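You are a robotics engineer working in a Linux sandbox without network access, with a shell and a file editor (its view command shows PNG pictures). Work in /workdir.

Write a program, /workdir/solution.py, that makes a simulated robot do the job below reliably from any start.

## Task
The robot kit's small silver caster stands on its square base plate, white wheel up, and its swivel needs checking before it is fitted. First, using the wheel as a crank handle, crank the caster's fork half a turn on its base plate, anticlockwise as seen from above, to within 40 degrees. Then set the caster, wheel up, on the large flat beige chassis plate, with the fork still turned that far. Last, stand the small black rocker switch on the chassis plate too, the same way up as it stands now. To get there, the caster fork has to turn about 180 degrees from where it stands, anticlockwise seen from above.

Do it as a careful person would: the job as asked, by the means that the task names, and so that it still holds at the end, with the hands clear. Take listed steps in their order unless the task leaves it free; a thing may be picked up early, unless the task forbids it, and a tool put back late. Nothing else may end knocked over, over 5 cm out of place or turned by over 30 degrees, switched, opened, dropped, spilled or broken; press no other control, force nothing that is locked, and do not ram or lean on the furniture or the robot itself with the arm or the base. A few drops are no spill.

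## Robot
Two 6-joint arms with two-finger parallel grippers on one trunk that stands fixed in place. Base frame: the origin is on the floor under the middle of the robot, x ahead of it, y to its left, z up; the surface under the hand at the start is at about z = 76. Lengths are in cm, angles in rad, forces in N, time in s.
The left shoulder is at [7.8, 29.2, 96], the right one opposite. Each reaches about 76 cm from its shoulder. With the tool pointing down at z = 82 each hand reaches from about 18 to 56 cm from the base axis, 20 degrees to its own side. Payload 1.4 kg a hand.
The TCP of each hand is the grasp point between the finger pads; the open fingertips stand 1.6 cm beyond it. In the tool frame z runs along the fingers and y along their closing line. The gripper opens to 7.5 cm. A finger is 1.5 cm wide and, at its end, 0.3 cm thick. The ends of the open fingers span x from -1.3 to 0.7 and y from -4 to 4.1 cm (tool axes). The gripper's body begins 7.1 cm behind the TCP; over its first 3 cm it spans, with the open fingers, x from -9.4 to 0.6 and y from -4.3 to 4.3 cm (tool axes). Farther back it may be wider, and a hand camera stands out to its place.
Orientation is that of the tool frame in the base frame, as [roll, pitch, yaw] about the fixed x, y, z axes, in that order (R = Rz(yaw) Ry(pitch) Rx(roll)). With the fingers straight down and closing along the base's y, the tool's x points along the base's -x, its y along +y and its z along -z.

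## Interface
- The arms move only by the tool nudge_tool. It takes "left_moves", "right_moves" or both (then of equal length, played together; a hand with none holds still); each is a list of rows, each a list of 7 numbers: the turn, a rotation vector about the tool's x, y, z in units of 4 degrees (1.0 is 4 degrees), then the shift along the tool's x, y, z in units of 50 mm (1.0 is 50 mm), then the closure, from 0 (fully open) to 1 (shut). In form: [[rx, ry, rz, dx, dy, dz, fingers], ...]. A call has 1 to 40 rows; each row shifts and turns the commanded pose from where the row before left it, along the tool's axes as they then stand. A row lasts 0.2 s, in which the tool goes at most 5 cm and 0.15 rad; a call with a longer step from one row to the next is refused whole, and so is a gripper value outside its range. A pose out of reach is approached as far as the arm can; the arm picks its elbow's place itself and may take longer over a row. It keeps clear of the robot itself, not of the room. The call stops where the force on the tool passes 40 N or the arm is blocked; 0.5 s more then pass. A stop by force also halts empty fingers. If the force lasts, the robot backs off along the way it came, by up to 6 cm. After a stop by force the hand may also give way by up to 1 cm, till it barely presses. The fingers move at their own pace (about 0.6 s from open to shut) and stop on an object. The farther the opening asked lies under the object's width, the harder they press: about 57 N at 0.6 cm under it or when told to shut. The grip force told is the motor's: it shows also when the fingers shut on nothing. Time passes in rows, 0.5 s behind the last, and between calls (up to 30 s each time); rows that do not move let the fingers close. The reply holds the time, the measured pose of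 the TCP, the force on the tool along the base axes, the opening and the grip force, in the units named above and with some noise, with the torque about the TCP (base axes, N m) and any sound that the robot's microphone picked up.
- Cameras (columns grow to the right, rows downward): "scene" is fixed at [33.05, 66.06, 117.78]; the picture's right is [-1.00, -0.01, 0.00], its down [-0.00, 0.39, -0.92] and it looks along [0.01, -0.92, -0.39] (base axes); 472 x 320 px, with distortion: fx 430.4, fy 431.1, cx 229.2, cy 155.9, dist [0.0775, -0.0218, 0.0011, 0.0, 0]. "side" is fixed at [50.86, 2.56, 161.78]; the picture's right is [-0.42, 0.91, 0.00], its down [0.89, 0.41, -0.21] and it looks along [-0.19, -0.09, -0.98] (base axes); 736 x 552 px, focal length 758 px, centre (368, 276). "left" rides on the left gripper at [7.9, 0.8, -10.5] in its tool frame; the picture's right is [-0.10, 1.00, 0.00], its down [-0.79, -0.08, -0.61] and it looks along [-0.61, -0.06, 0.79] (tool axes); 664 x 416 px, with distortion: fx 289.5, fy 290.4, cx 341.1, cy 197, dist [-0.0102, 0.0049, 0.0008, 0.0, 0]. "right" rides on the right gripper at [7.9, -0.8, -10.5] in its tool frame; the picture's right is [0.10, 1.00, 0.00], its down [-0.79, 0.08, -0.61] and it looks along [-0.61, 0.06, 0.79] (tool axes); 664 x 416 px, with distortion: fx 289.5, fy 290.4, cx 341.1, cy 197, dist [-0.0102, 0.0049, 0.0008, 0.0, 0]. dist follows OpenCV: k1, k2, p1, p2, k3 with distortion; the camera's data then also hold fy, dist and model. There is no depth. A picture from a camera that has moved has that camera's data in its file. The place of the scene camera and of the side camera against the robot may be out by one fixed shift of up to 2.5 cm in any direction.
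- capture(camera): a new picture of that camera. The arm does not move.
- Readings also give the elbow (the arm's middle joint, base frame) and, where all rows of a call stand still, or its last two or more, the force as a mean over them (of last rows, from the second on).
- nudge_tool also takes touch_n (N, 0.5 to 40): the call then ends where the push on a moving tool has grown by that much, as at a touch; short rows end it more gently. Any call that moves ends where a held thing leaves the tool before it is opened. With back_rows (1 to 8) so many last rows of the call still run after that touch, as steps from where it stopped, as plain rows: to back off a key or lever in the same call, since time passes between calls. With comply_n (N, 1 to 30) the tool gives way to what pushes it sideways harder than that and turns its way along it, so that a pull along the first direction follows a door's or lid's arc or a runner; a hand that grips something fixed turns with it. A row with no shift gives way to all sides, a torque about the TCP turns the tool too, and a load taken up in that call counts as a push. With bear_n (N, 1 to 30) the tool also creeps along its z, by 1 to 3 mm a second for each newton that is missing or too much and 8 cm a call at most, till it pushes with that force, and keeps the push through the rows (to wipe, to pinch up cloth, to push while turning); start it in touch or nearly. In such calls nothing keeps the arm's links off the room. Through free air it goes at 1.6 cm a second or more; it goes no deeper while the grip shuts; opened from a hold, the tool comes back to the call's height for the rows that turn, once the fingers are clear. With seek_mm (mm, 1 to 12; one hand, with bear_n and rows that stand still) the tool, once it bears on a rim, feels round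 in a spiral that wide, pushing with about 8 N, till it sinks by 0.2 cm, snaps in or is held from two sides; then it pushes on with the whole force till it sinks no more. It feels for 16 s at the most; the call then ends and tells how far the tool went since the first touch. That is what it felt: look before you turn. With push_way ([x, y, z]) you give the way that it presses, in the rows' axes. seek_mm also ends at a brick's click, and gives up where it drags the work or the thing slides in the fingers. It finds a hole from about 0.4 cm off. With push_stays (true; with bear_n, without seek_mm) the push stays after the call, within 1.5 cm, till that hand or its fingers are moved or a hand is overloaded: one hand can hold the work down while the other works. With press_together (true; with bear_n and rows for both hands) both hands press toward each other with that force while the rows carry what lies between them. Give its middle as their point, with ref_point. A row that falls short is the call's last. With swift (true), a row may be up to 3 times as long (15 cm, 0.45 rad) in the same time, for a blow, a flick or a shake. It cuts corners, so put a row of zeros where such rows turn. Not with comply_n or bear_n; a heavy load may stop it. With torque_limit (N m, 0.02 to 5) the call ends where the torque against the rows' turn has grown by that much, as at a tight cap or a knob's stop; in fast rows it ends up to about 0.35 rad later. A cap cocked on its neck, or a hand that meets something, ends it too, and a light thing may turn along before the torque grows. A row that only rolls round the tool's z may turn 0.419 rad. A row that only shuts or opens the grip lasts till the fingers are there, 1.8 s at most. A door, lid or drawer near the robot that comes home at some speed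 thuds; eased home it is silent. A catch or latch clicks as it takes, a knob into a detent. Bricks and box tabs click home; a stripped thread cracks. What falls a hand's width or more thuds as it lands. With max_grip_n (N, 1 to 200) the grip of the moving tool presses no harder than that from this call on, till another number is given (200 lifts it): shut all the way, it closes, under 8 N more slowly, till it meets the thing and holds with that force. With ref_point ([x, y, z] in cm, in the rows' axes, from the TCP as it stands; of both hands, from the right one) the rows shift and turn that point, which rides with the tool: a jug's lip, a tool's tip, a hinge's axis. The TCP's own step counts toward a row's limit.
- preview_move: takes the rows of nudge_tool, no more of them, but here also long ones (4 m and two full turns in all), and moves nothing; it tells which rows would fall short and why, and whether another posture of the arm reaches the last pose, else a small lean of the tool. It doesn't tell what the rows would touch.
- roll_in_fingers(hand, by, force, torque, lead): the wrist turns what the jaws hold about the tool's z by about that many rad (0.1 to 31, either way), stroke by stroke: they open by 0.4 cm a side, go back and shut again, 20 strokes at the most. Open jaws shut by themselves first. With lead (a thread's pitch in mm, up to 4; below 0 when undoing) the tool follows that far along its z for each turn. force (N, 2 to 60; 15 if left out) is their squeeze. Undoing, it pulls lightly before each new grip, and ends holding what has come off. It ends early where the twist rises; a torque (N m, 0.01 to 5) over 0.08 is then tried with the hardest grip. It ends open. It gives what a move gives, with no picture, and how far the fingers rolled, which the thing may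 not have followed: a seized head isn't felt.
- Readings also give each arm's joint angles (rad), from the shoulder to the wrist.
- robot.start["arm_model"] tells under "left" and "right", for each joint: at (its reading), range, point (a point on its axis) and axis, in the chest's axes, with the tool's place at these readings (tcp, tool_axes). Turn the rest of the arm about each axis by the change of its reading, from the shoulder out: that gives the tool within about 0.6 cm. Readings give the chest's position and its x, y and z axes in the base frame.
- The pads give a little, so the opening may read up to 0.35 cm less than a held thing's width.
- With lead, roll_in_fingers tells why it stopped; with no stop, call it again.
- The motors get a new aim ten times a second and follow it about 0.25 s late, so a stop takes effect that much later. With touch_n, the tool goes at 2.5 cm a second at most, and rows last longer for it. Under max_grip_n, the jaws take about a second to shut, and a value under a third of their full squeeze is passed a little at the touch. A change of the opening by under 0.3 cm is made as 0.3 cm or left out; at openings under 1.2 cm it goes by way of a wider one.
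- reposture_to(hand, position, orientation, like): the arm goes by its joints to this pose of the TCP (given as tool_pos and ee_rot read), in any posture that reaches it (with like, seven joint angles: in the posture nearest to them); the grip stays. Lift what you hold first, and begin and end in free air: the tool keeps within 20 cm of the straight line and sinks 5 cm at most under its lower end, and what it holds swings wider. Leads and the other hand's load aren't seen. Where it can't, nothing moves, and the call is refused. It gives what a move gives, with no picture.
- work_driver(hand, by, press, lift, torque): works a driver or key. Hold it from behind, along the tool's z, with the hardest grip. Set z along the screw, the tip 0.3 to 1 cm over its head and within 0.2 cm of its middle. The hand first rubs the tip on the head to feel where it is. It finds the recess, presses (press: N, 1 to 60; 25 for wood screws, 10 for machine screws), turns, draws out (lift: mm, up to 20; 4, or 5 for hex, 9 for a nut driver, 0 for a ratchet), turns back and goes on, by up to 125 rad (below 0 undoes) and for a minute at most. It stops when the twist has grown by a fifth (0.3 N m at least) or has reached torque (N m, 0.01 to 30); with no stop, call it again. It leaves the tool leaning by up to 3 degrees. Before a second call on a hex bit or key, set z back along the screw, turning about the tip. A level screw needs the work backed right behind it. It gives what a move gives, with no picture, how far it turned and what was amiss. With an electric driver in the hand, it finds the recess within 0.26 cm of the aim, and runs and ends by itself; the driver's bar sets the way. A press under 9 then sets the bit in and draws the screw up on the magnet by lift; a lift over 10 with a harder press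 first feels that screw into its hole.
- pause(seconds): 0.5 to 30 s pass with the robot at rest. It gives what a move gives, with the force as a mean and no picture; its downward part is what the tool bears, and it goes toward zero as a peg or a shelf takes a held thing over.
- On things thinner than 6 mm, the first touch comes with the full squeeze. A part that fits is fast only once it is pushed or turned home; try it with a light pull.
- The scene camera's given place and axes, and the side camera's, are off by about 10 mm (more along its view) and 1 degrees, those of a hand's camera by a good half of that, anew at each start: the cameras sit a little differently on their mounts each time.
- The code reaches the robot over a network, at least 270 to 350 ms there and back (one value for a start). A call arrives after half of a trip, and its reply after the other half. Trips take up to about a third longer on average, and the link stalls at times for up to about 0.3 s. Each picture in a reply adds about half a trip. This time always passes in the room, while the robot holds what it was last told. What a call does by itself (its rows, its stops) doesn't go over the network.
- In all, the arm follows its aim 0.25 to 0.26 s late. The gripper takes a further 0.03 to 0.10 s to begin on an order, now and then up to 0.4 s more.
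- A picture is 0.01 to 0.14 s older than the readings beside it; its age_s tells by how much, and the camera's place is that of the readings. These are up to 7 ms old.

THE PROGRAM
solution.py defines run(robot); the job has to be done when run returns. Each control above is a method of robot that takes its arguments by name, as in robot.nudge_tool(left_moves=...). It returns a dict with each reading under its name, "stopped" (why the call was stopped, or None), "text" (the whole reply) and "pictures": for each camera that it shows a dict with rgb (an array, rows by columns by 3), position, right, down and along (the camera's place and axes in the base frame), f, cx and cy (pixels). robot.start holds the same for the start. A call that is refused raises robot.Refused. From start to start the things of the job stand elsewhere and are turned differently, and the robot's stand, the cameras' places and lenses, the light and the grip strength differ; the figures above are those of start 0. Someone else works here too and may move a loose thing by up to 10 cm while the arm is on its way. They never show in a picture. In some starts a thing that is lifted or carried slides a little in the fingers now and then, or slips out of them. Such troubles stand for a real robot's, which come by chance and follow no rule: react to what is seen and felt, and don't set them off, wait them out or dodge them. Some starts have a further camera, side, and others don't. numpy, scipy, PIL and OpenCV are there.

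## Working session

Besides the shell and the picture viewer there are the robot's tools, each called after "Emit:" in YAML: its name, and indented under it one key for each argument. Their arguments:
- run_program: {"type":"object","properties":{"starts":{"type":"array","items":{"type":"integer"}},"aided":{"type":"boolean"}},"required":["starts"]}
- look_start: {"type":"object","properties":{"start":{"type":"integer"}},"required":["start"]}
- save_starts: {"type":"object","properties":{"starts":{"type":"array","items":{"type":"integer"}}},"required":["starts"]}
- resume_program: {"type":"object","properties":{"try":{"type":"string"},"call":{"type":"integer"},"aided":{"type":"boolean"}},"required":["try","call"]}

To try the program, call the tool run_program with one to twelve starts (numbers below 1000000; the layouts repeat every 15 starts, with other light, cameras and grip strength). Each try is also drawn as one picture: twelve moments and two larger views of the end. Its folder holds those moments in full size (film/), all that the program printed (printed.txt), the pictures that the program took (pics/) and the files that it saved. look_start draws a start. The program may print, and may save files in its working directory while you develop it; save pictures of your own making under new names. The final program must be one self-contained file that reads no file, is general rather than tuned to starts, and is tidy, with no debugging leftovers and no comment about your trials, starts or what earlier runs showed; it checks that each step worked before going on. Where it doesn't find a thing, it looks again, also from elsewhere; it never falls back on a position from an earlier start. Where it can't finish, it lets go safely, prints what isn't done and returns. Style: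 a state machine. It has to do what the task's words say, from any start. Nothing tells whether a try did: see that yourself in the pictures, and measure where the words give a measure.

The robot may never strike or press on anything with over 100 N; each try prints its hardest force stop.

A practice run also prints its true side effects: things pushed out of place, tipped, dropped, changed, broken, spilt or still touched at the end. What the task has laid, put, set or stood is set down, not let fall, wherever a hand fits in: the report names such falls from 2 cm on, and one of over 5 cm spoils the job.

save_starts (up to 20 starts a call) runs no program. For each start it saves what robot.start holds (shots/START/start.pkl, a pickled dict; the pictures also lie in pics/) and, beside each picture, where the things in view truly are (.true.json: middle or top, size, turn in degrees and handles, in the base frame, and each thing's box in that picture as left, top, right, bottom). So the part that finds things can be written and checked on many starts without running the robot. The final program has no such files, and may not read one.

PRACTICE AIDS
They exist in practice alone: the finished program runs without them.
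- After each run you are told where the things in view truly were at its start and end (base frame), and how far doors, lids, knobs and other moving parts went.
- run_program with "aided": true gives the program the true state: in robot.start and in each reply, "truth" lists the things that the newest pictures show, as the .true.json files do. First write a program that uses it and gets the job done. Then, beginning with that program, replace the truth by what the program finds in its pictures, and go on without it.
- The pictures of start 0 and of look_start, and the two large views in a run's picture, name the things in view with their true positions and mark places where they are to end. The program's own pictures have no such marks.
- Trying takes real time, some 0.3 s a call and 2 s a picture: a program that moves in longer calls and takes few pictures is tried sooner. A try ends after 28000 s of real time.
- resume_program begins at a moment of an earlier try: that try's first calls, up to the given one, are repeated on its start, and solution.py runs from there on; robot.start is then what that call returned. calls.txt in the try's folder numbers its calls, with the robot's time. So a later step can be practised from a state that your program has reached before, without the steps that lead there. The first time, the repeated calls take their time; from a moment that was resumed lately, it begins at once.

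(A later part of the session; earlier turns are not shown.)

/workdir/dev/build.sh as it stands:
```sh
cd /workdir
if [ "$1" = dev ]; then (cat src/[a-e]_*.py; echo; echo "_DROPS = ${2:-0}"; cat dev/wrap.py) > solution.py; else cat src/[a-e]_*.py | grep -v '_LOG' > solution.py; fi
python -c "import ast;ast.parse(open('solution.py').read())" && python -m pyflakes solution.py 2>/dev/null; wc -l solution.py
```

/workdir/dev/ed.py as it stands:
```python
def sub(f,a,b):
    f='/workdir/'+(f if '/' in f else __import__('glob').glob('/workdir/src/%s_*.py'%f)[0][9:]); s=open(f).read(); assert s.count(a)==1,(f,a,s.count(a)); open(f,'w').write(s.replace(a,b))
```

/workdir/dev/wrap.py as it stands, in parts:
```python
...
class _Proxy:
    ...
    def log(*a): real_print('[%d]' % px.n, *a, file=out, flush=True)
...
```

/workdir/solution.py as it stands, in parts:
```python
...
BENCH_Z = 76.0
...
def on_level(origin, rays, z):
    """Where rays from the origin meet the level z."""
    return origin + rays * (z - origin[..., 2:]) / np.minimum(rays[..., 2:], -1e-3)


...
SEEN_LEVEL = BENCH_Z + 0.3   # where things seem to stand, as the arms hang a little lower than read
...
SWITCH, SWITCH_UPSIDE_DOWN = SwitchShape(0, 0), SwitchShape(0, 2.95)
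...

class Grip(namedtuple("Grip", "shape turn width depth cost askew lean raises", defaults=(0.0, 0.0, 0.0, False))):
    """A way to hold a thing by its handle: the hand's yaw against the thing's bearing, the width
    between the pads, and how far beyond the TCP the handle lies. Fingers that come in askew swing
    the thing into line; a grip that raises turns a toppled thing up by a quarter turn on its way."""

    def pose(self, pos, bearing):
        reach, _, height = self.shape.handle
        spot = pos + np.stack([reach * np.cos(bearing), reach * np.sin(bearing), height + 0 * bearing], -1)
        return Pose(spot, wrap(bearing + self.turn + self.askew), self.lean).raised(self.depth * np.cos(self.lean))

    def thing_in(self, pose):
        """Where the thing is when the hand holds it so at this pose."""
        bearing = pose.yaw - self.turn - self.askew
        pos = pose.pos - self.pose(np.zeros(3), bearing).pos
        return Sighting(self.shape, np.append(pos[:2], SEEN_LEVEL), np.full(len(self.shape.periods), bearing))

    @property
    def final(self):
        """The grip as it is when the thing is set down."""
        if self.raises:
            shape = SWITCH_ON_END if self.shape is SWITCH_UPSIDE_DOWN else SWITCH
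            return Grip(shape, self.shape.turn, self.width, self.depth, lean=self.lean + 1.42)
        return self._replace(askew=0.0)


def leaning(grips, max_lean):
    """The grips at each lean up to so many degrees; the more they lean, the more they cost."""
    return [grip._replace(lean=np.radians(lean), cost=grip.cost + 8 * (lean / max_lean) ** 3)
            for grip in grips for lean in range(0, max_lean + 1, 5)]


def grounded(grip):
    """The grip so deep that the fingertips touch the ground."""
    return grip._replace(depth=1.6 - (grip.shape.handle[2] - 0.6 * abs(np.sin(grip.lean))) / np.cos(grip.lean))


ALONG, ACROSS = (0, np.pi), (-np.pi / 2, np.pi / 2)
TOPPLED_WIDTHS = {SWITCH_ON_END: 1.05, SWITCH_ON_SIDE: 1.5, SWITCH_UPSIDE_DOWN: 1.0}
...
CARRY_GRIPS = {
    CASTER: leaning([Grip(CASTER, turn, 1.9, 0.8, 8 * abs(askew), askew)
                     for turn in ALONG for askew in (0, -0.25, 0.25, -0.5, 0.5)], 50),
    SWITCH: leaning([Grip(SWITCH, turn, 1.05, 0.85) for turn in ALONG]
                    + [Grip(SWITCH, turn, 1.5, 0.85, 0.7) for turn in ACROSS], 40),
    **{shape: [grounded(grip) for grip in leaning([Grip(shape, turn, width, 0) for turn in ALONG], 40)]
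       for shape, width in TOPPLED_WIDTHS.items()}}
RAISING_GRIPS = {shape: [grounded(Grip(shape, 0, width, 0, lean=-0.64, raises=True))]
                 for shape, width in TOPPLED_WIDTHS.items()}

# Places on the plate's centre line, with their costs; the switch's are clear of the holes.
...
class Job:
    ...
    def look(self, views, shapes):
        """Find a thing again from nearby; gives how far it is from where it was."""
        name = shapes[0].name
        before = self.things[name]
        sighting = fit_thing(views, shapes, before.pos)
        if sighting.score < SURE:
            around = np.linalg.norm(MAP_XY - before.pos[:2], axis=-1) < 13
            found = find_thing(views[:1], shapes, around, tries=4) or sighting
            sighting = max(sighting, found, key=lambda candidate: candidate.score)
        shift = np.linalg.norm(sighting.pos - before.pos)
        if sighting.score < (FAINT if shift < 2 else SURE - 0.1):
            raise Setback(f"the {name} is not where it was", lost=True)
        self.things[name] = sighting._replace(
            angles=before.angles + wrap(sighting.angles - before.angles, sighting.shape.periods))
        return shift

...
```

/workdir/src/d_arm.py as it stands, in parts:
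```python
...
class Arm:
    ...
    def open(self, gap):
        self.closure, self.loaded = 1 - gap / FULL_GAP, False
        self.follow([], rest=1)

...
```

```bash
cd /workdir && cat src/b_view.py src/c_find.py
```

```text
# ---------------------------------------------------------------- pictures

FOREIGN, WOOD, BEIGE = range(3)             # the channels of View.colours
FINGER_APEX = np.array([0.68, 0.15, 1.5])   # the tip's corner nearest the camera, y from the pad
FINGER_SECTIONS = [box((-0.5, 0.7), (0, 0.3), (1.6,)),
                   box((-2.5, 1.0), (0, 1.15), (-2.5,)),
                   box((-6.0, 1.1), (0, 2.6), (-6.3,))]
GRIPPER_BODY = box((-9.4, 1.0), (-6.5, 6.5), (-6.0, -9.5))


class View:
    """A hand camera's picture, with the pose of the hand that took it."""

    def __init__(self, picture, tcp, axes, gap, mount):
        self.rgb = picture["rgb"]
        self.height, self.width = self.rgb.shape[:2]
        self.focal = np.array([picture["f"], picture.get("fy", picture["f"])])
        self.centre = np.array([picture["cx"], picture["cy"]])
        self.dist = np.array(picture.get("dist", np.zeros(5)), float)
        self.tcp, self.axes, self.gap = tcp, axes, gap
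        self.origin = tcp + axes @ mount[0]
        self.camera_axes = axes @ mount[1]
        self.clear = self._clear_of_gripper()

    @cached_property
    def colours(self):
        """Per pixel, from 0 to 1: how foreign it is to bench and plate, how much it looks like
        the bench's wood and how much like the plate."""
        rgb = self.rgb.astype(np.float32)
        red, green, blue = np.moveaxis(np.log(rgb + 20), -1, 0)
        chroma, warmth = rgb[..., 0] - rgb[..., 2], red - blue
        foreign = np.minimum(ramp(chroma / self._background(chroma), 0.75, 0.2),
                             ramp(warmth / self._background(100 * warmth) * 100, 0.95, 0.65))
        wood = ramp(red - green, 0.22, 0.32) * ramp(green - blue, 0.02, 0.12)
        wood_green = np.average(green, weights=wood * self.clear + 1e-6)
        beige = (1 - wood) * ramp(green - wood_green, 0.15, 0.4) * ramp(warmth, 0.15, 0.3)
        return np.dstack([foreign, wood, beige]).astype(np.float32)

    @cached_property
    def tones(self):
        """Per pixel: its lightness and its warmth against the light round it, and how foreign it is."""
        red, green, blue = np.moveaxis(self.rgb.astype(np.float32), -1, 0)
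        light = cv2.blur(green, (41, 41)) + 20
        return np.dstack([green / light, (red - blue) / light, self.colours[..., FOREIGN]])

    def _background(self, image):
        typical = max(np.percentile(image[self.clear > 0], 75), 10)
        filled = np.clip(np.where(self.clear, image, typical), 0.5 * typical, 255).astype(np.uint8)
        return cv2.resize(cv2.medianBlur(filled[::4, ::4].copy(), 51), (self.width, self.height))

    def _distort(self, xy):
        k1, k2, p1, p2, k3 = self.dist
        x, y = xy[..., 0], xy[..., 1]
        r2 = np.minimum(x * x + y * y, 2.5)
        gain = 1 + r2 * (k1 + r2 * (k2 + r2 * k3))
        return np.stack([x * gain + 2 * p1 * x * y + p2 * (r2 + 2 * x * x),
                         y * gain + 2 * p2 * x * y + p1 * (r2 + 2 * y * y)], -1)

    def project(self, points):
        local = (points - self.origin) @ self.camera_axes
        return self.centre + self.focal * self._distort(local[..., :2] / np.maximum(local[..., 2:], 0.5))

    def rays(self, pixels):
        seen = (np.asarray(pixels, float) - self.centre) / self.focal
        xy = seen
        for _ in range(3):
            xy = xy + seen - self._distort(xy)
        return np.insert(xy, 2, 1.0, axis=-1) @ self.camera_axes.T

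    def sample(self, image, points):
        """An image's values at a grid of points, and which of the points are in sight."""
        u, v = np.moveaxis(self.project(points).astype(np.float32), -1, 0)
        in_sight = cv2.remap(self.clear, u, v, cv2.INTER_NEAREST) > 0
        return cv2.remap(image, u, v, cv2.INTER_LINEAR, borderMode=cv2.BORDER_REPLICATE), in_sight

    def _clear_of_gripper(self):
        solids = [GRIPPER_BODY]
        for side, (upper, lower) in product((-1, 1), zip(FINGER_SECTIONS, FINGER_SECTIONS[1:])):
            solids.append((np.vstack([upper, lower]) + (0, self.gap / 2, 0)) * (1, side, 1))
        clear = np.ones((self.height, self.width), np.uint8)
        for solid in solids:
            outline = cv2.convexHull(self.project(self.tcp + solid @ self.axes.T).round().astype(np.int32))
            cv2.fillConvexPoly(clear, outline, 0)
        return cv2.erode(clear, np.ones((7, 7), np.uint8))


def on_level(origin, rays, z):
    """Where rays from the origin meet the level z."""
    return origin + rays * (z - origin[..., 2:]) / np.minimum(rays[..., 2:], -1e-3)


def given_mount(picture, tcp, axes):
    """The camera's place and axes in the tool frame, as the robot tells them."""
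    camera_axes = np.column_stack([picture[key] for key in ("right", "down", "along")])
    return axes.T @ (picture["position"] - tcp), axes.T @ camera_axes


def find_apex(brightness, guess, reach=44):
    """The pixel of a dark fingertip that points up into a lighter background."""
    corner = np.round(guess).astype(int) - reach
    patch = brightness[corner[1]:corner[1] + 3 * reach, corner[0]:corner[0] + 2 * reach]
    level = (np.percentile(patch[-12:], 15) + np.percentile(patch[:reach], 25)) / 2
    dark = cv2.resize(patch.astype(np.float32), None, fx=4, fy=4) < level
    labels = cv2.connectedComponents(dark.astype(np.uint8))[1]
    rows, columns = np.nonzero(labels == np.bincount(labels[-1], dark[-1]).argmax())
    return corner + np.array([columns[rows < rows.min() + 8].mean() + 0.5, rows.min()]) / 4 - 0.5


def mount_shift(views):
    """How far the camera sits off its given place (tool frame), from the fingertips; None if unsure."""
    view = views[0]
    brightness = np.max([v.rgb[..., 0] for v in views], axis=0)
    tips = np.array([view.tcp + view.axes @ ((FINGER_APEX + (0, view.gap / 2, 0)) * (1, side, 1))
                     for side in (-1, 1)])
    rays = view.rays([find_apex(brightness, pixel) for pixel in view.project(tips)])
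    sides = np.column_stack([-rays[0], rays[1]])
    depths = np.linalg.lstsq(sides, tips[1] - tips[0], rcond=None)[0]
    misfit = np.linalg.norm(sides @ depths - (tips[1] - tips[0]))
    shift = view.axes.T @ (tips.mean(0) - view.origin - depths @ rays / 2)
    return shift if misfit < 0.2 and np.linalg.norm(shift) < 4.5 else None


def hand_skew(views):
    """The rotation from the hand's read axes to its true ones, found by making the views agree
    on the bench's grain; None if unsure. Each view's place is allowed to be a little off."""
    sift = cv2.SIFT_create(contrastThreshold=0.015)
    features = [sift.detectAndCompute(cv2.cvtColor(v.rgb, cv2.COLOR_RGB2GRAY), v.clear) for v in views]
    pairs, rays = [], []
    for i, j in combinations([k for k, found in enumerate(features) if len(found[0]) > 1], 2):
        for best, second in cv2.BFMatcher().knnMatch(features[i][1], features[j][1], k=2):
            if best.distance < 0.75 * second.distance:
                pairs.append((i, j))
                rays.append([views[i].rays(features[i][0][best.queryIdx].pt),
                             views[j].rays(features[j][0][best.trainIdx].pt)])
    if len(pairs) < 60:
        return None
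    pairs, rays = np.array(pairs), np.array(rays)
    tcps, origins = np.array([v.tcp for v in views]), np.array([v.origin for v in views])

    def gaps(x):
        skew = Rotation.from_rotvec(x[:3]).as_matrix()
        cameras = (tcps + (origins - tcps) @ skew.T + 0.5 * x[3:].reshape(-1, 3))[pairs]
        spots = on_level(cameras, rays @ skew.T, BENCH_Z + 0.1)
        distance = np.linalg.norm(spots - cameras, axis=-1).mean(1, keepdims=True)
        return (spots[:, 0] - spots[:, 1])[:, :2] * (30 / distance) ** 2

    x = np.zeros(3 + 3 * len(views))
    for scale in np.repeat((1.5, 0.5, 0.2, 0.1), 2):
        weights = 1 / (1 + (np.linalg.norm(gaps(x), axis=1, keepdims=True) / scale) ** 2)
        weights *= 50 / np.linalg.norm(weights)
        x = least_squares(lambda y: np.append(gaps(y) * weights, y[3:]), x).x
    agreeing = np.sum(np.linalg.norm(gaps(x), axis=1) < 0.3)
    return Rotation.from_rotvec(x[:3]).as_matrix() if agreeing > 40 and np.linalg.norm(x[:3]) < 0.17 else None


# ---------------------------------------------------------------- finding things

MAP_STEP = 0.25
MAP_XY = np.stack(np.meshgrid(np.arange(24, 80, MAP_STEP), np.arange(-42, 42, MAP_STEP)), -1)
SEEN_LEVEL = BENCH_Z + 0.3   # where things seem to stand, as the arms hang a little lower than read
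PLAIN, SURE, FAINT = 1.05, 0.92, 0.55   # scores of sightings

# pos is the middle of the thing's foot; margin is the lead of its score over that of any other pose.
Sighting = namedtuple("Sighting", "shape pos angles score margin", defaults=(0.0, 0.0))
PlatePose = namedtuple("PlatePose", "xy yaw")


def mirrored(half_outline):
    return np.array(half_outline + [(x, -y) for x, y in reversed(half_outline)], float)


class CasterShape:
    """The caster. Its angles are the wheel's bearing from the pivot and the base's yaw."""
    name = "caster"
    radius, height, detail, angle_step = 2.7, 3.2, 15, np.pi / 6
    periods = np.array([2 * np.pi, np.pi])
    handle = np.array([1.5, 0, 2.0])   # the wheel's centre
    BASE = mirrored([(-1.68, 1.45), (-1.57, 1.72), (-1.3, 1.83), (-0.75, 1.8), (-0.25, 1.65),
                     (0.25, 1.65), (0.75, 1.8), (1.3, 1.83), (1.57, 1.72), (1.68, 1.45)])
    HOLES = [prism(ring(0.2, 8) + corner, (0.1,)) for corner in product((-1.18, 1.18), (-1.38, 1.38))]
    SWIVEL = np.vstack([prism(ring(1.45), (0.2,)), prism(ring(1.15), (0.65,))])
    WHEEL = np.vstack([prism(ring(1.2), (-0.4, 0.4)),
                       prism(ring(1.1), (-0.78, 0.78))])[:, (0, 2, 1)] + handle
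    CHEEK = np.array([(-0.7, 0.9, 0.7), (0.7, 0.9, 0.7), (1.8, 0.9, 1.85), (1.7, 0.9, 2.25), (1.3, 0.9, 2.3)])
    BASE_PARTS = [prism(BASE, (0.03,)), prism(BASE, (0.13,))]

    def parts(self, angles, to_camera):
        """Points, whether they are a convex solid's, and two shades to paint, from back to front."""
        fork, base = turn_z(angles[0]), turn_z(angles[1])
        near = np.array([1, np.copysign(1, to_camera @ fork[:, 1]), 1])
        return ([(outline @ base.T, False, (1, 0)) for outline in self.BASE_PARTS]
                + [(hole @ base.T, True, (0.15, 0)) for hole in self.HOLES]
                + [(self.SWIVEL, True, (0.9, 0)),
                   (self.CHEEK * near * (1, -1, 1) @ fork.T, True, (0.8, 0)),
                   (self.WHEEL @ fork.T, True, (1, 1)),
                   (self.CHEEK * near @ fork.T, True, (0.4, 0))])


class SwitchShape:
    """The rocker switch, turned about its axis and then tipped towards its bearing, its one angle.
    Unturned, its long side lies along the bearing."""
    name = "switch"
    radius, height, detail, angle_step = 1.1, 1.6, 28, np.pi / 12
    # From the foot up: the terminals, the body, the flange and the rocker, with their shades.
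    BLOCKS = [(box((-0.33, -0.3), (-0.22, 0.22), (0.0, 0.47)), 0.7, 0.7),
              (box((0.3, 0.33), (-0.22, 0.22), (0.0, 0.47)), 0.7, 0.7),
              (box((-0.64, 0.64), (-0.405, 0.405), (0.47, 1.27)), 0.8, 0.0),
              (box((-0.745, 0.745), (-0.51, 0.51), (1.27, 1.39)), 1.0, 0.4),
              (box((-0.57, 0.57), (-0.33, 0.33), (1.39, 1.6)), 1.0, 0.4)]

    def __init__(self, turn, tilt):
        self.turn, self.tilt, self.axes = turn, tilt, Rotation.from_euler("zy", (turn, tilt)).as_matrix()
        self.periods = np.array([2 * np.pi if tilt else np.pi])
        lowest = min((block @ self.axes[2]).min() for block, *_ in self.BLOCKS)
        self.foot = np.array([-0.95 * np.sin(tilt), 0, -lowest])
        self.handle = self.place(np.array([0, 0, 1.33]))   # the flange's centre

    def place(self, points):
        return points @ self.axes.T + self.foot

    def parts(self, angles, to_camera):
        turn = turn_z(angles[0])
        order = 1 if to_camera @ turn @ self.axes[:, 2] > 0 else -1
        return [(self.place(block) @ turn.T, True, shades) for block, *shades in self.BLOCKS[::order]]


CASTER = CasterShape()
SWITCH, SWITCH_UPSIDE_DOWN = SwitchShape(0, 0), SwitchShape(0, 2.95)
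SWITCH_ON_END, SWITCH_ON_SIDE = SwitchShape(0, 1.41), SwitchShape(np.pi / 2, 1.44)


def squared_gradient(image):
    """Edges as complex numbers whose angle is twice the edge's, so that their sign doesn't matter."""
    gradient = cv2.Sobel(image, cv2.CV_32F, 1, 0) + 1j * cv2.Sobel(image, cv2.CV_32F, 0, 1)
    return np.sum(gradient ** 2, -1)


def correlate(image, kernel):
    return cv2.filter2D(np.ascontiguousarray(image), -1, np.ascontiguousarray(kernel), borderType=cv2.BORDER_CONSTANT)


class Patch:
    """The piece of a view round one spot, to which a thing's painted shape is compared: by its
    edges, which are exact, and as a blob of foreign colour, which is seen from farther off."""
    OVERSAMPLE = 3

    def __init__(self, view, shape, pos, fineness, slack):
        self.view, self.shape, self.lift = view, shape, np.array([0, 0, shape.height / 2])
        self.middle = pos + self.lift
        self.depth = max((self.middle - view.origin) @ view.camera_axes[:, 2], 5.0)
        self.zoom = min(fineness * shape.detail * self.depth / view.focal[0], 2.0)
        self.per_cm, self.blur = self.zoom * view.focal[0] / self.depth, max(self.zoom, 1)
        self.size = 2 * int((1.35 * shape.radius + 0.3 + slack) * self.per_cm + 2)
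        self.corner = view.project(self.middle) - self.size / 2 / self.zoom
        warp = np.column_stack([np.eye(2) / self.zoom, self.corner])
        flags = cv2.INTER_LINEAR | cv2.WARP_INVERSE_MAP
        tones = cv2.warpAffine(cv2.GaussianBlur(view.tones, (0, 0), 0.55 / min(self.zoom, 1)), warp,
                               (self.size,) * 2, flags=flags, borderMode=cv2.BORDER_REPLICATE)
        clear = cv2.warpAffine(view.clear, warp, (self.size,) * 2, flags=flags)
        edges = squared_gradient(tones[..., :2].copy())
        self.edges = clear * edges / (cv2.GaussianBlur(np.abs(edges), (0, 0), 2 * self.blur) + (0.25 / self.blur) ** 2)
        self.foreign = clear * tones[..., 2]

    def templates(self, pos, angles):
        """The edges and the blob that the thing makes at this pose."""
        parts = self.shape.parts(angles, self.view.origin - pos)
        pixels = (self.view.project(pos + np.vstack([part[0] for part in parts])) - self.corner) * self.zoom
        pixels = np.round(((pixels + 0.5) * self.OVERSAMPLE - 0.5) * 16).astype(np.int32)
        canvas = np.zeros((self.size * self.OVERSAMPLE,) * 2 + (2,), np.uint8)
        for points, convex, shades in parts:
            outline, pixels = pixels[:len(points)], pixels[len(points):]
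            cv2.fillPoly(canvas, [cv2.convexHull(outline) if convex else outline],
                         [255.0 * shade for shade in shades], shift=4)
        small = cv2.resize(canvas, (self.size,) * 2, interpolation=cv2.INTER_AREA).astype(np.float32) / 255
        painted = cv2.GaussianBlur(small, (0, 0), 0.8 * self.blur)
        edges, body = squared_gradient(painted), painted[..., 0].copy()
        blob = body - cv2.GaussianBlur(body, (0, 0), 0.25 * self.shape.radius * self.per_cm)
        return edges / (np.abs(edges).sum() + 1), blob / (np.vdot(blob, body) + 1)

    def score(self, pos, angles):
        """How sure it is that the thing is there: about 1.2 if so, and under 0.9 for other things."""
        edges, blob = self.templates(pos, angles)
        agreement = np.tanh(1.5 * (np.exp(-1j * np.angle(edges)) * self.edges).real)
        inside, outside = (np.average(self.foreign, weights=np.maximum(side * blob, 1e-9)) for side in (1, -1))
        return np.vdot(np.abs(edges), agreement) + 0.5 * inside - outside

    def slide(self, angles):
        """The best place in the patch for the thing at these angles."""
        edges, blob = self.templates(self.middle - self.lift, angles)
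        scores = (correlate(self.edges.real, edges.real) + correlate(self.edges.imag, edges.imag)
                  + correlate(self.foreign, blob))
        _, score, _, pixel = cv2.minMaxLoc(scores)
        ray = self.view.rays(self.corner + np.array(pixel) / self.zoom)
        return Sighting(self.shape, self.view.origin + self.depth * ray - self.lift, np.array(angles), score)

    def polish(self, start, blob_weight):
        """The best pose near a given one; its depth is held loosely to the level of the bench."""
        right, down, _ = self.view.camera_axes.T
        count = 3 + len(start.angles)
        steps = np.eye(count) * 1.5 / self.shape.radius / self.per_cm
        steps[:3, :3] = np.array([right, down, 0.5 * (self.middle - self.view.origin) / self.shape.radius]) / self.per_cm

        def pose(x):
            return np.split(np.append(start.pos, start.angles) + x @ steps, [3])

        def cost(x):
            pos, angles = pose(x)
            edges, blob = self.templates(pos, angles)
            match = np.vdot(edges, self.edges).real + blob_weight * np.vdot(blob, self.foreign)
            return 0.02 * (pos[2] - SEEN_LEVEL) ** 2 - match

        x = np.zeros(count)
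        for _ in range(2):
            options = dict(initial_simplex=x + 1.5 * np.eye(count + 1, count, -1), xatol=0.15, fatol=0.003, maxfev=120)
            x = minimize(cost, x, method="Nelder-Mead", options=options).x
        return Sighting(self.shape, *pose(x), self.score(*pose(x)))


def alike(one, other):
    return one.shape is other.shape and np.abs(wrap(one.angles - other.angles, one.shape.periods)).max() < 0.6


def fit_shape(views, shape, spot):
    """The two poses near a spot in which a shape best explains the views, as the first view has them."""
    def score(fits):
        return np.mean([fit.score for fit in fits])

    patches = [Patch(view, shape, np.append(spot[:2], SEEN_LEVEL), 0.5, slack=1.6) for view in views]
    trials = product(*(np.arange(0, period - 0.1, shape.angle_step) for period in shape.periods))
    candidates = []
    for fits in sorted(([patch.slide(angles) for patch in patches] for angles in trials), key=score, reverse=True):
        if not any(alike(fits[0], other[0]) for other in candidates):
            candidates.append(fits)
    for count, fineness, blob_weight in ((2 * len(shape.periods), 0.5, 1.0), (2, 1.0, 0.0)):
        candidates = [[Patch(view, shape, fit.pos, fineness, slack=0.3).polish(fit, blob_weight)
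                       for view, fit in zip(views, fits)] for fits in candidates[:count]]
        candidates.sort(key=score, reverse=True)
    return [fits[0]._replace(score=score(fits)) for fits in candidates]


def fit_thing(views, shapes, spot):
    """The best sighting near a spot of a thing that has one of these shapes."""
    fits = [fit for shape in shapes for fit in fit_shape(views, shape, spot)]
    best = max(fits, key=lambda fit: fit.score)
    return best._replace(margin=best.score - max((fit.score for fit in fits if not alike(fit, best)), default=0))


def top_view(views, z):
    """The views' colours laid out from above at level z, and how well each place is seen (0 to 1)."""
    points = np.insert(MAP_XY, 2, z, axis=-1)
    total, weight = 0.0, 0.0
    for view in views:
        colours, in_sight = view.sample(view.colours, points)
        steepness = (view.origin[2] - z) / np.linalg.norm(points - view.origin, axis=-1)
        trust = in_sight * ramp(steepness, 0.15, 0.7) ** 2
        total, weight = total + colours * trust[..., None], weight + trust
    return (total / (weight[..., None] + 1e-6)).astype(np.float32), np.minimum(4 * weight, 1).astype(np.float32)


def blob_map(views, shape):
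    """How much each place of the map looks like a lone thing of the shape's size."""
    spread = np.ones((2 * int(0.8 / MAP_STEP) + 1,) * 2) if len(views) > 1 else np.ones((1, 1))
    total, weight = 0.0, 0.3
    for view in views:
        colours, seen = top_view([view], BENCH_Z + shape.height / 2)
        inner, outer = (cv2.GaussianBlur(colours[..., FOREIGN] * (seen > 0), (0, 0), size / MAP_STEP)
                        for size in (0.45 * shape.radius, shape.radius + 0.8))
        seen = cv2.erode(np.sqrt(seen), spread)
        total, weight = total + cv2.dilate(inner - 1.5 * outer, spread) * seen, weight + seen
    return cv2.GaussianBlur(total / weight, (0, 0), 0.4 / MAP_STEP)


def sight(view, shape, pos):
    """The share of the room round a thing that a view shows."""
    points = pos + prism(np.vstack([ring(shape.radius + 0.5), ring(shape.radius / 2)]), (0, shape.height))
    return view.sample(view.clear, points[None])[1].mean()


def find_thing(views, shapes, allowed, tries):
    """Fit a thing's shapes to the likeliest blobs in the allowed part of the map; the best sighting or None."""
    size = shapes[0]
    blobs = blob_map(views, size) * allowed
    sightings = []
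    while len(sightings) < tries and blobs.max() > 0.02 and all(s.score < PLAIN for s in sightings):
        spot = np.append(MAP_XY[np.unravel_index(blobs.argmax(), blobs.shape)], BENCH_Z)
        blobs[np.linalg.norm(MAP_XY - spot[:2], axis=-1) < size.radius + 1.0] = 0
        best_views = sorted(views, key=lambda v: np.linalg.norm(v.origin - spot) / (0.01 + sight(v, size, spot) ** 4))
        sightings.append(fit_thing(best_views[:2], shapes, spot))
    FIND_LOG.append(sightings)
    return max(sightings, key=lambda sighting: sighting.score, default=None)
FIND_LOG = []


PLATE_OUTLINE = mirrored([(-10.3, 0.0), (-10.0, 2.8), (-9.3, 5.0), (-8.3, 6.6), (-6.9, 7.3), (-6.9, 4.85),
                          (9.3, 4.85), (9.9, 3.4), (10.3, 0.0)])
PLATE_HOLES = [ring(0.95) + (-7.35, 0)] + [
    box((u - du, u + du), (side * v - dv, side * v + dv), (0,))[(0, 1, 3, 2), :2]
    for u, v, du, dv in ((0.27, 0, 0.7, 0.5), (-2.5, 2.15, 1.0, 0.33), (-2.5, 2.15, 0.35, 0.68),
                         (4.15, 1.83, 0.18, 0.62), (-9.1, 0, 0.13, 3.1))
    for side in (-1, 1)]


def plate_template(yaw):
    """A map of the plate about its middle: 1 on it, -1 in its holes and in a band round it."""
    half = int(14 / MAP_STEP)
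    template = np.zeros((2 * half + 1,) * 2, np.uint8)
    for outline, shade in [(PLATE_OUTLINE, 1)] + [(hole, 0) for hole in PLATE_HOLES]:
        pixels = (outline @ turn_z(yaw)[:2, :2].T / MAP_STEP + half) * 16
        cv2.fillPoly(template, [pixels.round().astype(np.int32)], shade, shift=4)
    band = cv2.distanceTransform(1 - template, cv2.DIST_L2, 3) < 2.0 / MAP_STEP
    return 2 * template.astype(np.float32) - band


def find_plate(views, expected=None):
    """The plate's pose, or None. If it is known to be near somewhere, that settles close calls."""
    colours, seen = top_view(views, PLATE_Z)
    evidence = (colours[..., BEIGE] - colours[..., WOOD]) * seen

    def best_at(yaw):
        template = plate_template(yaw)
        score = cv2.filter2D(evidence, -1, template, borderType=cv2.BORDER_CONSTANT) / np.abs(template).sum()
        if expected is not None:
            moved = np.linalg.norm(MAP_XY - expected.xy, axis=-1) + 5 * abs(wrap(yaw - expected.yaw))
            score = score - 0.02 * ramp(moved, 0.5, 4.0)
        cell = np.unravel_index(score.argmax(), score.shape)
        return score[cell], yaw, cell

    _, yaw, _ = max(best_at(yaw) for yaw in np.radians(np.arange(0, 360, 5)))
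    score, yaw, cell = max(best_at(yaw + turn) for turn in np.radians(np.arange(-4, 5)))
    area = np.abs(plate_template(yaw))
    in_sight = cv2.filter2D(seen, -1, area / area.sum(), borderType=cv2.BORDER_CONSTANT)[cell]
    PLATE_LOG.append((score, in_sight))
    return PlatePose(MAP_XY[cell], yaw) if in_sight > 0.25 and score > 0.45 * in_sight else None
PLATE_LOG = []
```

```bash
cd /workdir && cat dev/swtest.py; cat dev/wrap.py; cat dev/s5.py
```

```text
# ---- switch set-down test
_N = [0]; _ALL = list(CARRY_GRIPS[SWITCH]); _SPOTS = dict(PLATE_SPOTS[SWITCH]); _rng = np.random.default_rng(1)
def _next(self):
    if self.unsure: return State.INSPECT
    if self.things["switch"].shape is not SWITCH: return State.RAISE_SWITCH
    if _N[0] >= _COUNT: return State.DONE
    _N[0] += 1
    width = _WIDTHS[_N[0] % len(_WIDTHS)]
    CARRY_GRIPS[SWITCH] = [g._replace(cost=g.cost - 0.7 * (g.width > 1.2) + 3 * (abs(g.width - width) > 0.1)) for g in _ALL]
    far = [a for a in _SPOTS if np.linalg.norm(self.plate_spot(a) - self.things["switch"].pos) > 2]
    PLATE_SPOTS[SWITCH] = {far[_rng.integers(len(far))]: 0.0}
    return State.CARRY_SWITCH
Job.next_state = _next; Job.MAX_STEPS = 200; Job.MAX_SETBACKS = 40


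# ---- dev wrapper
import pickle, sys, time, builtins, traceback
np.set_printoptions(precision=2, suppress=True, linewidth=200)
_real_run = run
class _Proxy:
    def __init__(s, robot): s.r = robot; s.start = robot.start; s.Refused = robot.Refused; s.T = {}; s.n = 0; s.note(robot.start); s.calls = open('moves.txt', 'w')
    def note(s, r):
        for t in r.get('truth', []): s.T[t['name']] = t
    def capture(s, camera):
        r = s.r.capture(camera=camera); s.note(r); s.n += 1; return r
    def reposture_to(s, **k):
        r = s.r.reposture_to(**k); s.n += 1; print(s.n, 'reposture', k, file=s.calls); return r
    def nudge_tool(s, **k):
        r = s.r.nudge_tool(**k); s.note(r); s.n += 1; side = 'left' if 'left_moves' in k else 'right'; a = [a for a in _JOB[0].arms if a.side == side][0]
        f = sys._getframe(3); who = f.f_code.co_name + '<' + f.f_back.f_code.co_name
        e = np.degrees(Rotation.from_matrix(Rotation.from_euler('xyz', r[side + '_ee_rot']).as_matrix() @ a.aim_axes.T).as_rotvec())
        print(s.n, '%.0f' % r['time'], side[0], who, 'pos', np.array(r[side + '_tool_pos']), 'err', np.array(r[side + '_tool_pos']) - a.pose.pos, 'lead', a.lead, 'rot', e.round(1), 'F', np.array(r.get(side + '_mean force', r[side + '_wrist_force'])), 'gap', r[side + '_finger_gap'], s.brief(), r['stopped'] or '', r.get('sound', '') or '', file=s.calls, flush=True)
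        return r
    def brief(s):
        o = ''
        for n in ('caster', 'rocker switch'):
            if n in s.T: t = s.T[n]; o += ' %s%s y%.0f t%.0f' % (n[0], t['centre'], t['yaw'], t.get('tilt', 0))
        if 'caster fork' in s.T: o += ' f%.0f' % s.T['caster fork']['now']
        return o
_JOB = []; _LOG = []
def run(robot):
    px = _Proxy(robot); out = open('log.txt', 'w'); real_print = builtins.print; shown = []
    def log(*a): real_print('[%d]' % px.n, *a, file=out, flush=True)
    def pr(*a, **k):
        if 'file' in k: return real_print(*a, **k)
        log(*a); t = ' '.join(map(str, a)).strip(); shown.append(t[:75] + ';' if 'setback' in t or 'while' in t else t if 'one:' in t else t.replace('the fork has turned ', '').replace(' degrees', ''))
    globals()['print'] = pr
    look0, grasp0, survey0, fp0, cap0, lower0, plain0 = Job.look, Job.grasp, Job.survey, find_plate, Arm.capture, Arm.lower, Job.is_plain
    NAMES = {CASTER: 'caster', SWITCH: 'switch', SWITCH_ON_END: 'switchE', SWITCH_ON_SIDE: 'switchS', SWITCH_UPSIDE_DOWN: 'switchU'}
    def cap(self):
        s = cap0(self); _LOG.append(dict(n=px.n, cam=self.side, shot=s, who=sys._getframe(2).f_code.co_name, truth={k: px.T[k] for k in ('caster', 'caster fork', 'caster wheel', 'chassis plate', 'rocker switch', 'rocker') if k in px.T})); return s
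    def show(j, name):
        t = j.things.get(name)
        return '' if t is None else '%s %s %s sc %.2f mg %.2f' % (NAMES[t.shape], t.pos, np.degrees(t.angles).round(0), t.score, t.margin)
    def look(self, views, shapes, **k):
        try: return look0(self, views, shapes, **k)
        finally: log('   look', len(_LOG) - 1, self.arm.side[0], 'z%.1f' % self.arm.pos[2], show(self, shapes[0].name), '| true', px.brief())
    def plain(self, s, views):
        r = plain0(self, s, views); log('   plain', r, 'swivel %.0f' % np.degrees(self.swivel.turned))
        if not r: shown.append('?')
        return r
    def grasp(self, arm, grip):
        log('   grasp', arm.side, NAMES[grip.shape], 'turn %.0f askew %.0f lean %.0f width' % tuple(np.degrees([grip.turn, grip.askew, grip.lean])), grip.width); shown.append('(%s%.0f%s)' % (arm.side[0], np.degrees(grip.lean), NAMES[grip.shape][6:]))
        grasp0(self, arm, grip); log('   gripped', arm.pos, arm.gap, '| true', px.brief())
    def survey(self):
        try: survey0(self)
        finally: log('   survey', show(self, 'caster'), show(self, 'switch'), self.plate and (self.plate.xy, round(np.degrees(self.plate.yaw))), [[round(float(s.score), 2) for s in x] for x in FIND_LOG[-2:]], 'skew', *[np.degrees(Rotation.from_matrix(a.skew).as_rotvec()).round(1) for a in self.arms])
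    def fp(views, expected=None):
        p = fp0(views, expected); t = px.T.get('chassis plate'); log('   plate', len(_LOG) - 1, p and (p.xy, round(np.degrees(p.yaw))), np.array(PLATE_LOG[-1]), '| true', t and (t['centre'][:2], t['yaw'])); return p
    drops = [_DROPS]
    def lower(self, z):
        j = _JOB[0]
        if drops[0] and self.loaded and j.hold.grip.shape is SWITCH:
            drops[0] -= 1; shown.append('DROP'); self.open(3.0); raise Setback('dropped on purpose')
        lower0(self, z); log('   lowered', self.pos, 'expected %.2f' % z, '| true', px.brief())
    Arm.capture, Job.look, Job.grasp, Job.survey, Arm.lower, Job.is_plain = cap, look, grasp, survey, lower, plain; globals()['find_plate'] = fp
    t0 = time.process_time()
    try:
        job = Job(px); _JOB.append(job); job.run()
    finally:
        real_print(' '.join(shown).replace('INSPECT ', '').replace('CARRY_', '').replace('setback', 'SB')[:900 if "_COUNT" not in globals() else 60], 'cpu %.0f' % (time.process_time() - t0))
        pickle.dump(dict(log=_LOG, cal={a.side: (a.skew, a.mount) for a in _JOB[0].arms}), open('log.pkl', 'wb'))
import glob,re,sys,numpy as np
n0=int(sys.argv[1])
for f in sorted(glob.glob('runs/*/moves.txt')):
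    if int(f.split('/')[1][:3])<n0: continue
    L=open(f).read().split('\n')
    def P(l):
        m=re.search(r'pos \[(.*?)\].*F \[(.*?)\] gap ([\d.]+).* r\[(.*?)\] y(-?\d+) t(\d+)',l)
        return m and (np.array(m.group(1).split(),float),np.array(m.group(2).split(),float),float(m.group(3)),np.array(m.group(4).split(','),float),int(m.group(5)),int(m.group(6)))
    for i,l in enumerate(L):
        if 'open<let_go' in l and 'lower' in L[i-1]:
            a,b=P(L[i-1]),P(l)
            if not a or np.linalg.norm(a[0][:2]-a[3][:2])>3: continue
            e=P(L[min(i+5,len(L)-2)]); 
            k=i-1
            while k>0 and 'lower' in L[k] and P(L[k])[3][2]<a[3][2]+0.05: k-=1
            t=P(L[k+1])
            print(f.split('/')[1][:12].ljust(12),l.split()[0].rjust(3),l.split()[2],'gap %.2f z %.1f tilt %2d F%.1f drag %.2f hand %.2f | sw moved %.2f tilt %2d -> %s'%(a[2],a[3][2],a[5],a[1][2],np.linalg.norm((a[0]-t[0])[:2]),np.linalg.norm((b[0]-a[0])[:2]),np.linalg.norm((b[3]-a[3])[:2]),b[5],e and e[5]))
```

```bash
cd /workdir && cat > dev/s7.py <<'E'
import glob,re,sys,numpy as np
Z={}
for f in sorted(glob.glob('runs/*/log.txt')):
    if int(f.split('/')[1][:3])<int(sys.argv[1]): continue
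    L=open(f).read().split('\n')
    for i,l in enumerate(L):
        if 'gripped' in l and 'look' in L[i-1]:
            m=re.search(r'z[\d.]+ (\w+) \[(.*?)\]',L[i-1]); Z.setdefault(m.group(1),[]).append(float(m.group(2).split()[2]))
for k,v in Z.items():
    v=np.array(v); print(k,len(v),'mean %.2f sd %.2f'%(v.mean(),v.std()),np.percentile(v,[0,2,10,50,90,98,100]).round(2))
E
python dev/s7.py 17; ls runs | tail -5
```

```text
caster 220 mean 76.13 sd 0.25 [75.33 75.56 75.89 76.13 76.4  76.82 77.11]
switch 154 mean 76.05 sd 0.25 [75.09 75.21 75.78 76.09 76.31 76.48 76.58]
025_start112
025_start119
025_start123
025_start127
025_start97
```

```bash
cd /workdir && cp -r src src_v5 && python - <<'E'
exec(open('dev/ed.py').read())
sub('e','''def grounded(grip):
    """The grip so deep that the fingertips touch the ground."""
    return grip._replace(depth=1.6 - (grip.shape.handle[2] - 0.6 * abs(np.sin(grip.lean))) / np.cos(grip.lean))
''','''def deepened(grips, clearance):
    """The grips, each so deep that the fingertips stand that far over the ground."""
    return [grip._replace(depth=1.6 - (grip.shape.handle[2] - clearance - 0.6 * abs(np.sin(grip.lean))) / np.cos(grip.lean))
            for grip in grips]
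''')
sub('e','''    SWITCH: leaning([Grip(SWITCH, turn, 1.05, 0.85) for turn in ALONG]
                    + [Grip(SWITCH, turn, 1.5, 0.85, 0.7) for turn in ACROSS], 40),
    **{shape: [grounded(grip) for grip in leaning([Grip(shape, turn, width, 0) for turn in ALONG], 40)]
       for shape, width in TOPPLED_WIDTHS.items()}}
RAISING_GRIPS = {shape: [grounded(Grip(shape, 0, width, 0, lean=-0.64, raises=True))]
                 for shape, width in TOPPLED_WIDTHS.items()}
''','''    # The switch tips easily across its terminals, so the fingers had better open along them.
    SWITCH: deepened(leaning([Grip(SWITCH, turn, 1.5) for turn in ACROSS]
                             + [Grip(SWITCH, turn, 1.05, cost=0.6) for turn in ALONG], 40), 0.55),
    **{shape: deepened(leaning([Grip(shape, turn, width, cost=8 * abs(askew), askew=askew)
                                for turn in ALONG for askew in (0, -0.5, 0.5)], 40), 0.0)
       for shape, width in TOPPLED_WIDTHS.items()}}
RAISING_GRIPS = {shape: deepened([Grip(shape, 0, width, lean=-0.64, raises=True)], 0.0)
                 for shape, width in TOPPLED_WIDTHS.items()}
''')
sub('e','''defaults=(0.0, 0.0, 0.0, False))):''','''defaults=(0.0, 0.0, 0.0, 0.0, False))):''')
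sub('c','''SEEN_LEVEL = BENCH_Z + 0.3 ''','''SEEN_LEVEL = BENCH_Z + 0.2 ''')
sub('e','''        self.things[name] = sighting._replace(
            angles=before.angles''','''        # A picture tells the direction to a thing well, but its distance less well than the bench's level does.
        level = SEEN_LEVEL + 0.35 * np.clip(sighting.pos[2] - SEEN_LEVEL, -0.5, 0.5)
        self.things[name] = sighting._replace(
            pos=on_level(views[0].origin, sighting.pos - views[0].origin, level),
            angles=before.angles''')
E
sed -i 's/g.cost - 0.7 \* (g.width > 1.2)/g.cost - 0.6 * (g.width < 1.2)/' dev/swtest.py
sh dev/build.sh dev 0; (echo "_COUNT = 12; _WIDTHS = (1.5, 1.5, 1.05)"; cat dev/swtest.py) >> solution.py; python -c "
import solution as s, numpy as np
print([(round(np.degrees(g.lean)), round(g.depth,2)) for g in s.CARRY_GRIPS[s.SWITCH][:9]])"
```

```text
1377 solution.py
[(0, np.float64(0.82)), (5, np.float64(0.87)), (10, np.float64(0.91)), (15, np.float64(0.95)), (20, np.float64(0.99)), (25, np.float64(1.02)), (30, np.float64(1.05)), (35, np.float64(1.07)), (40, np.float64(1.09))]
```

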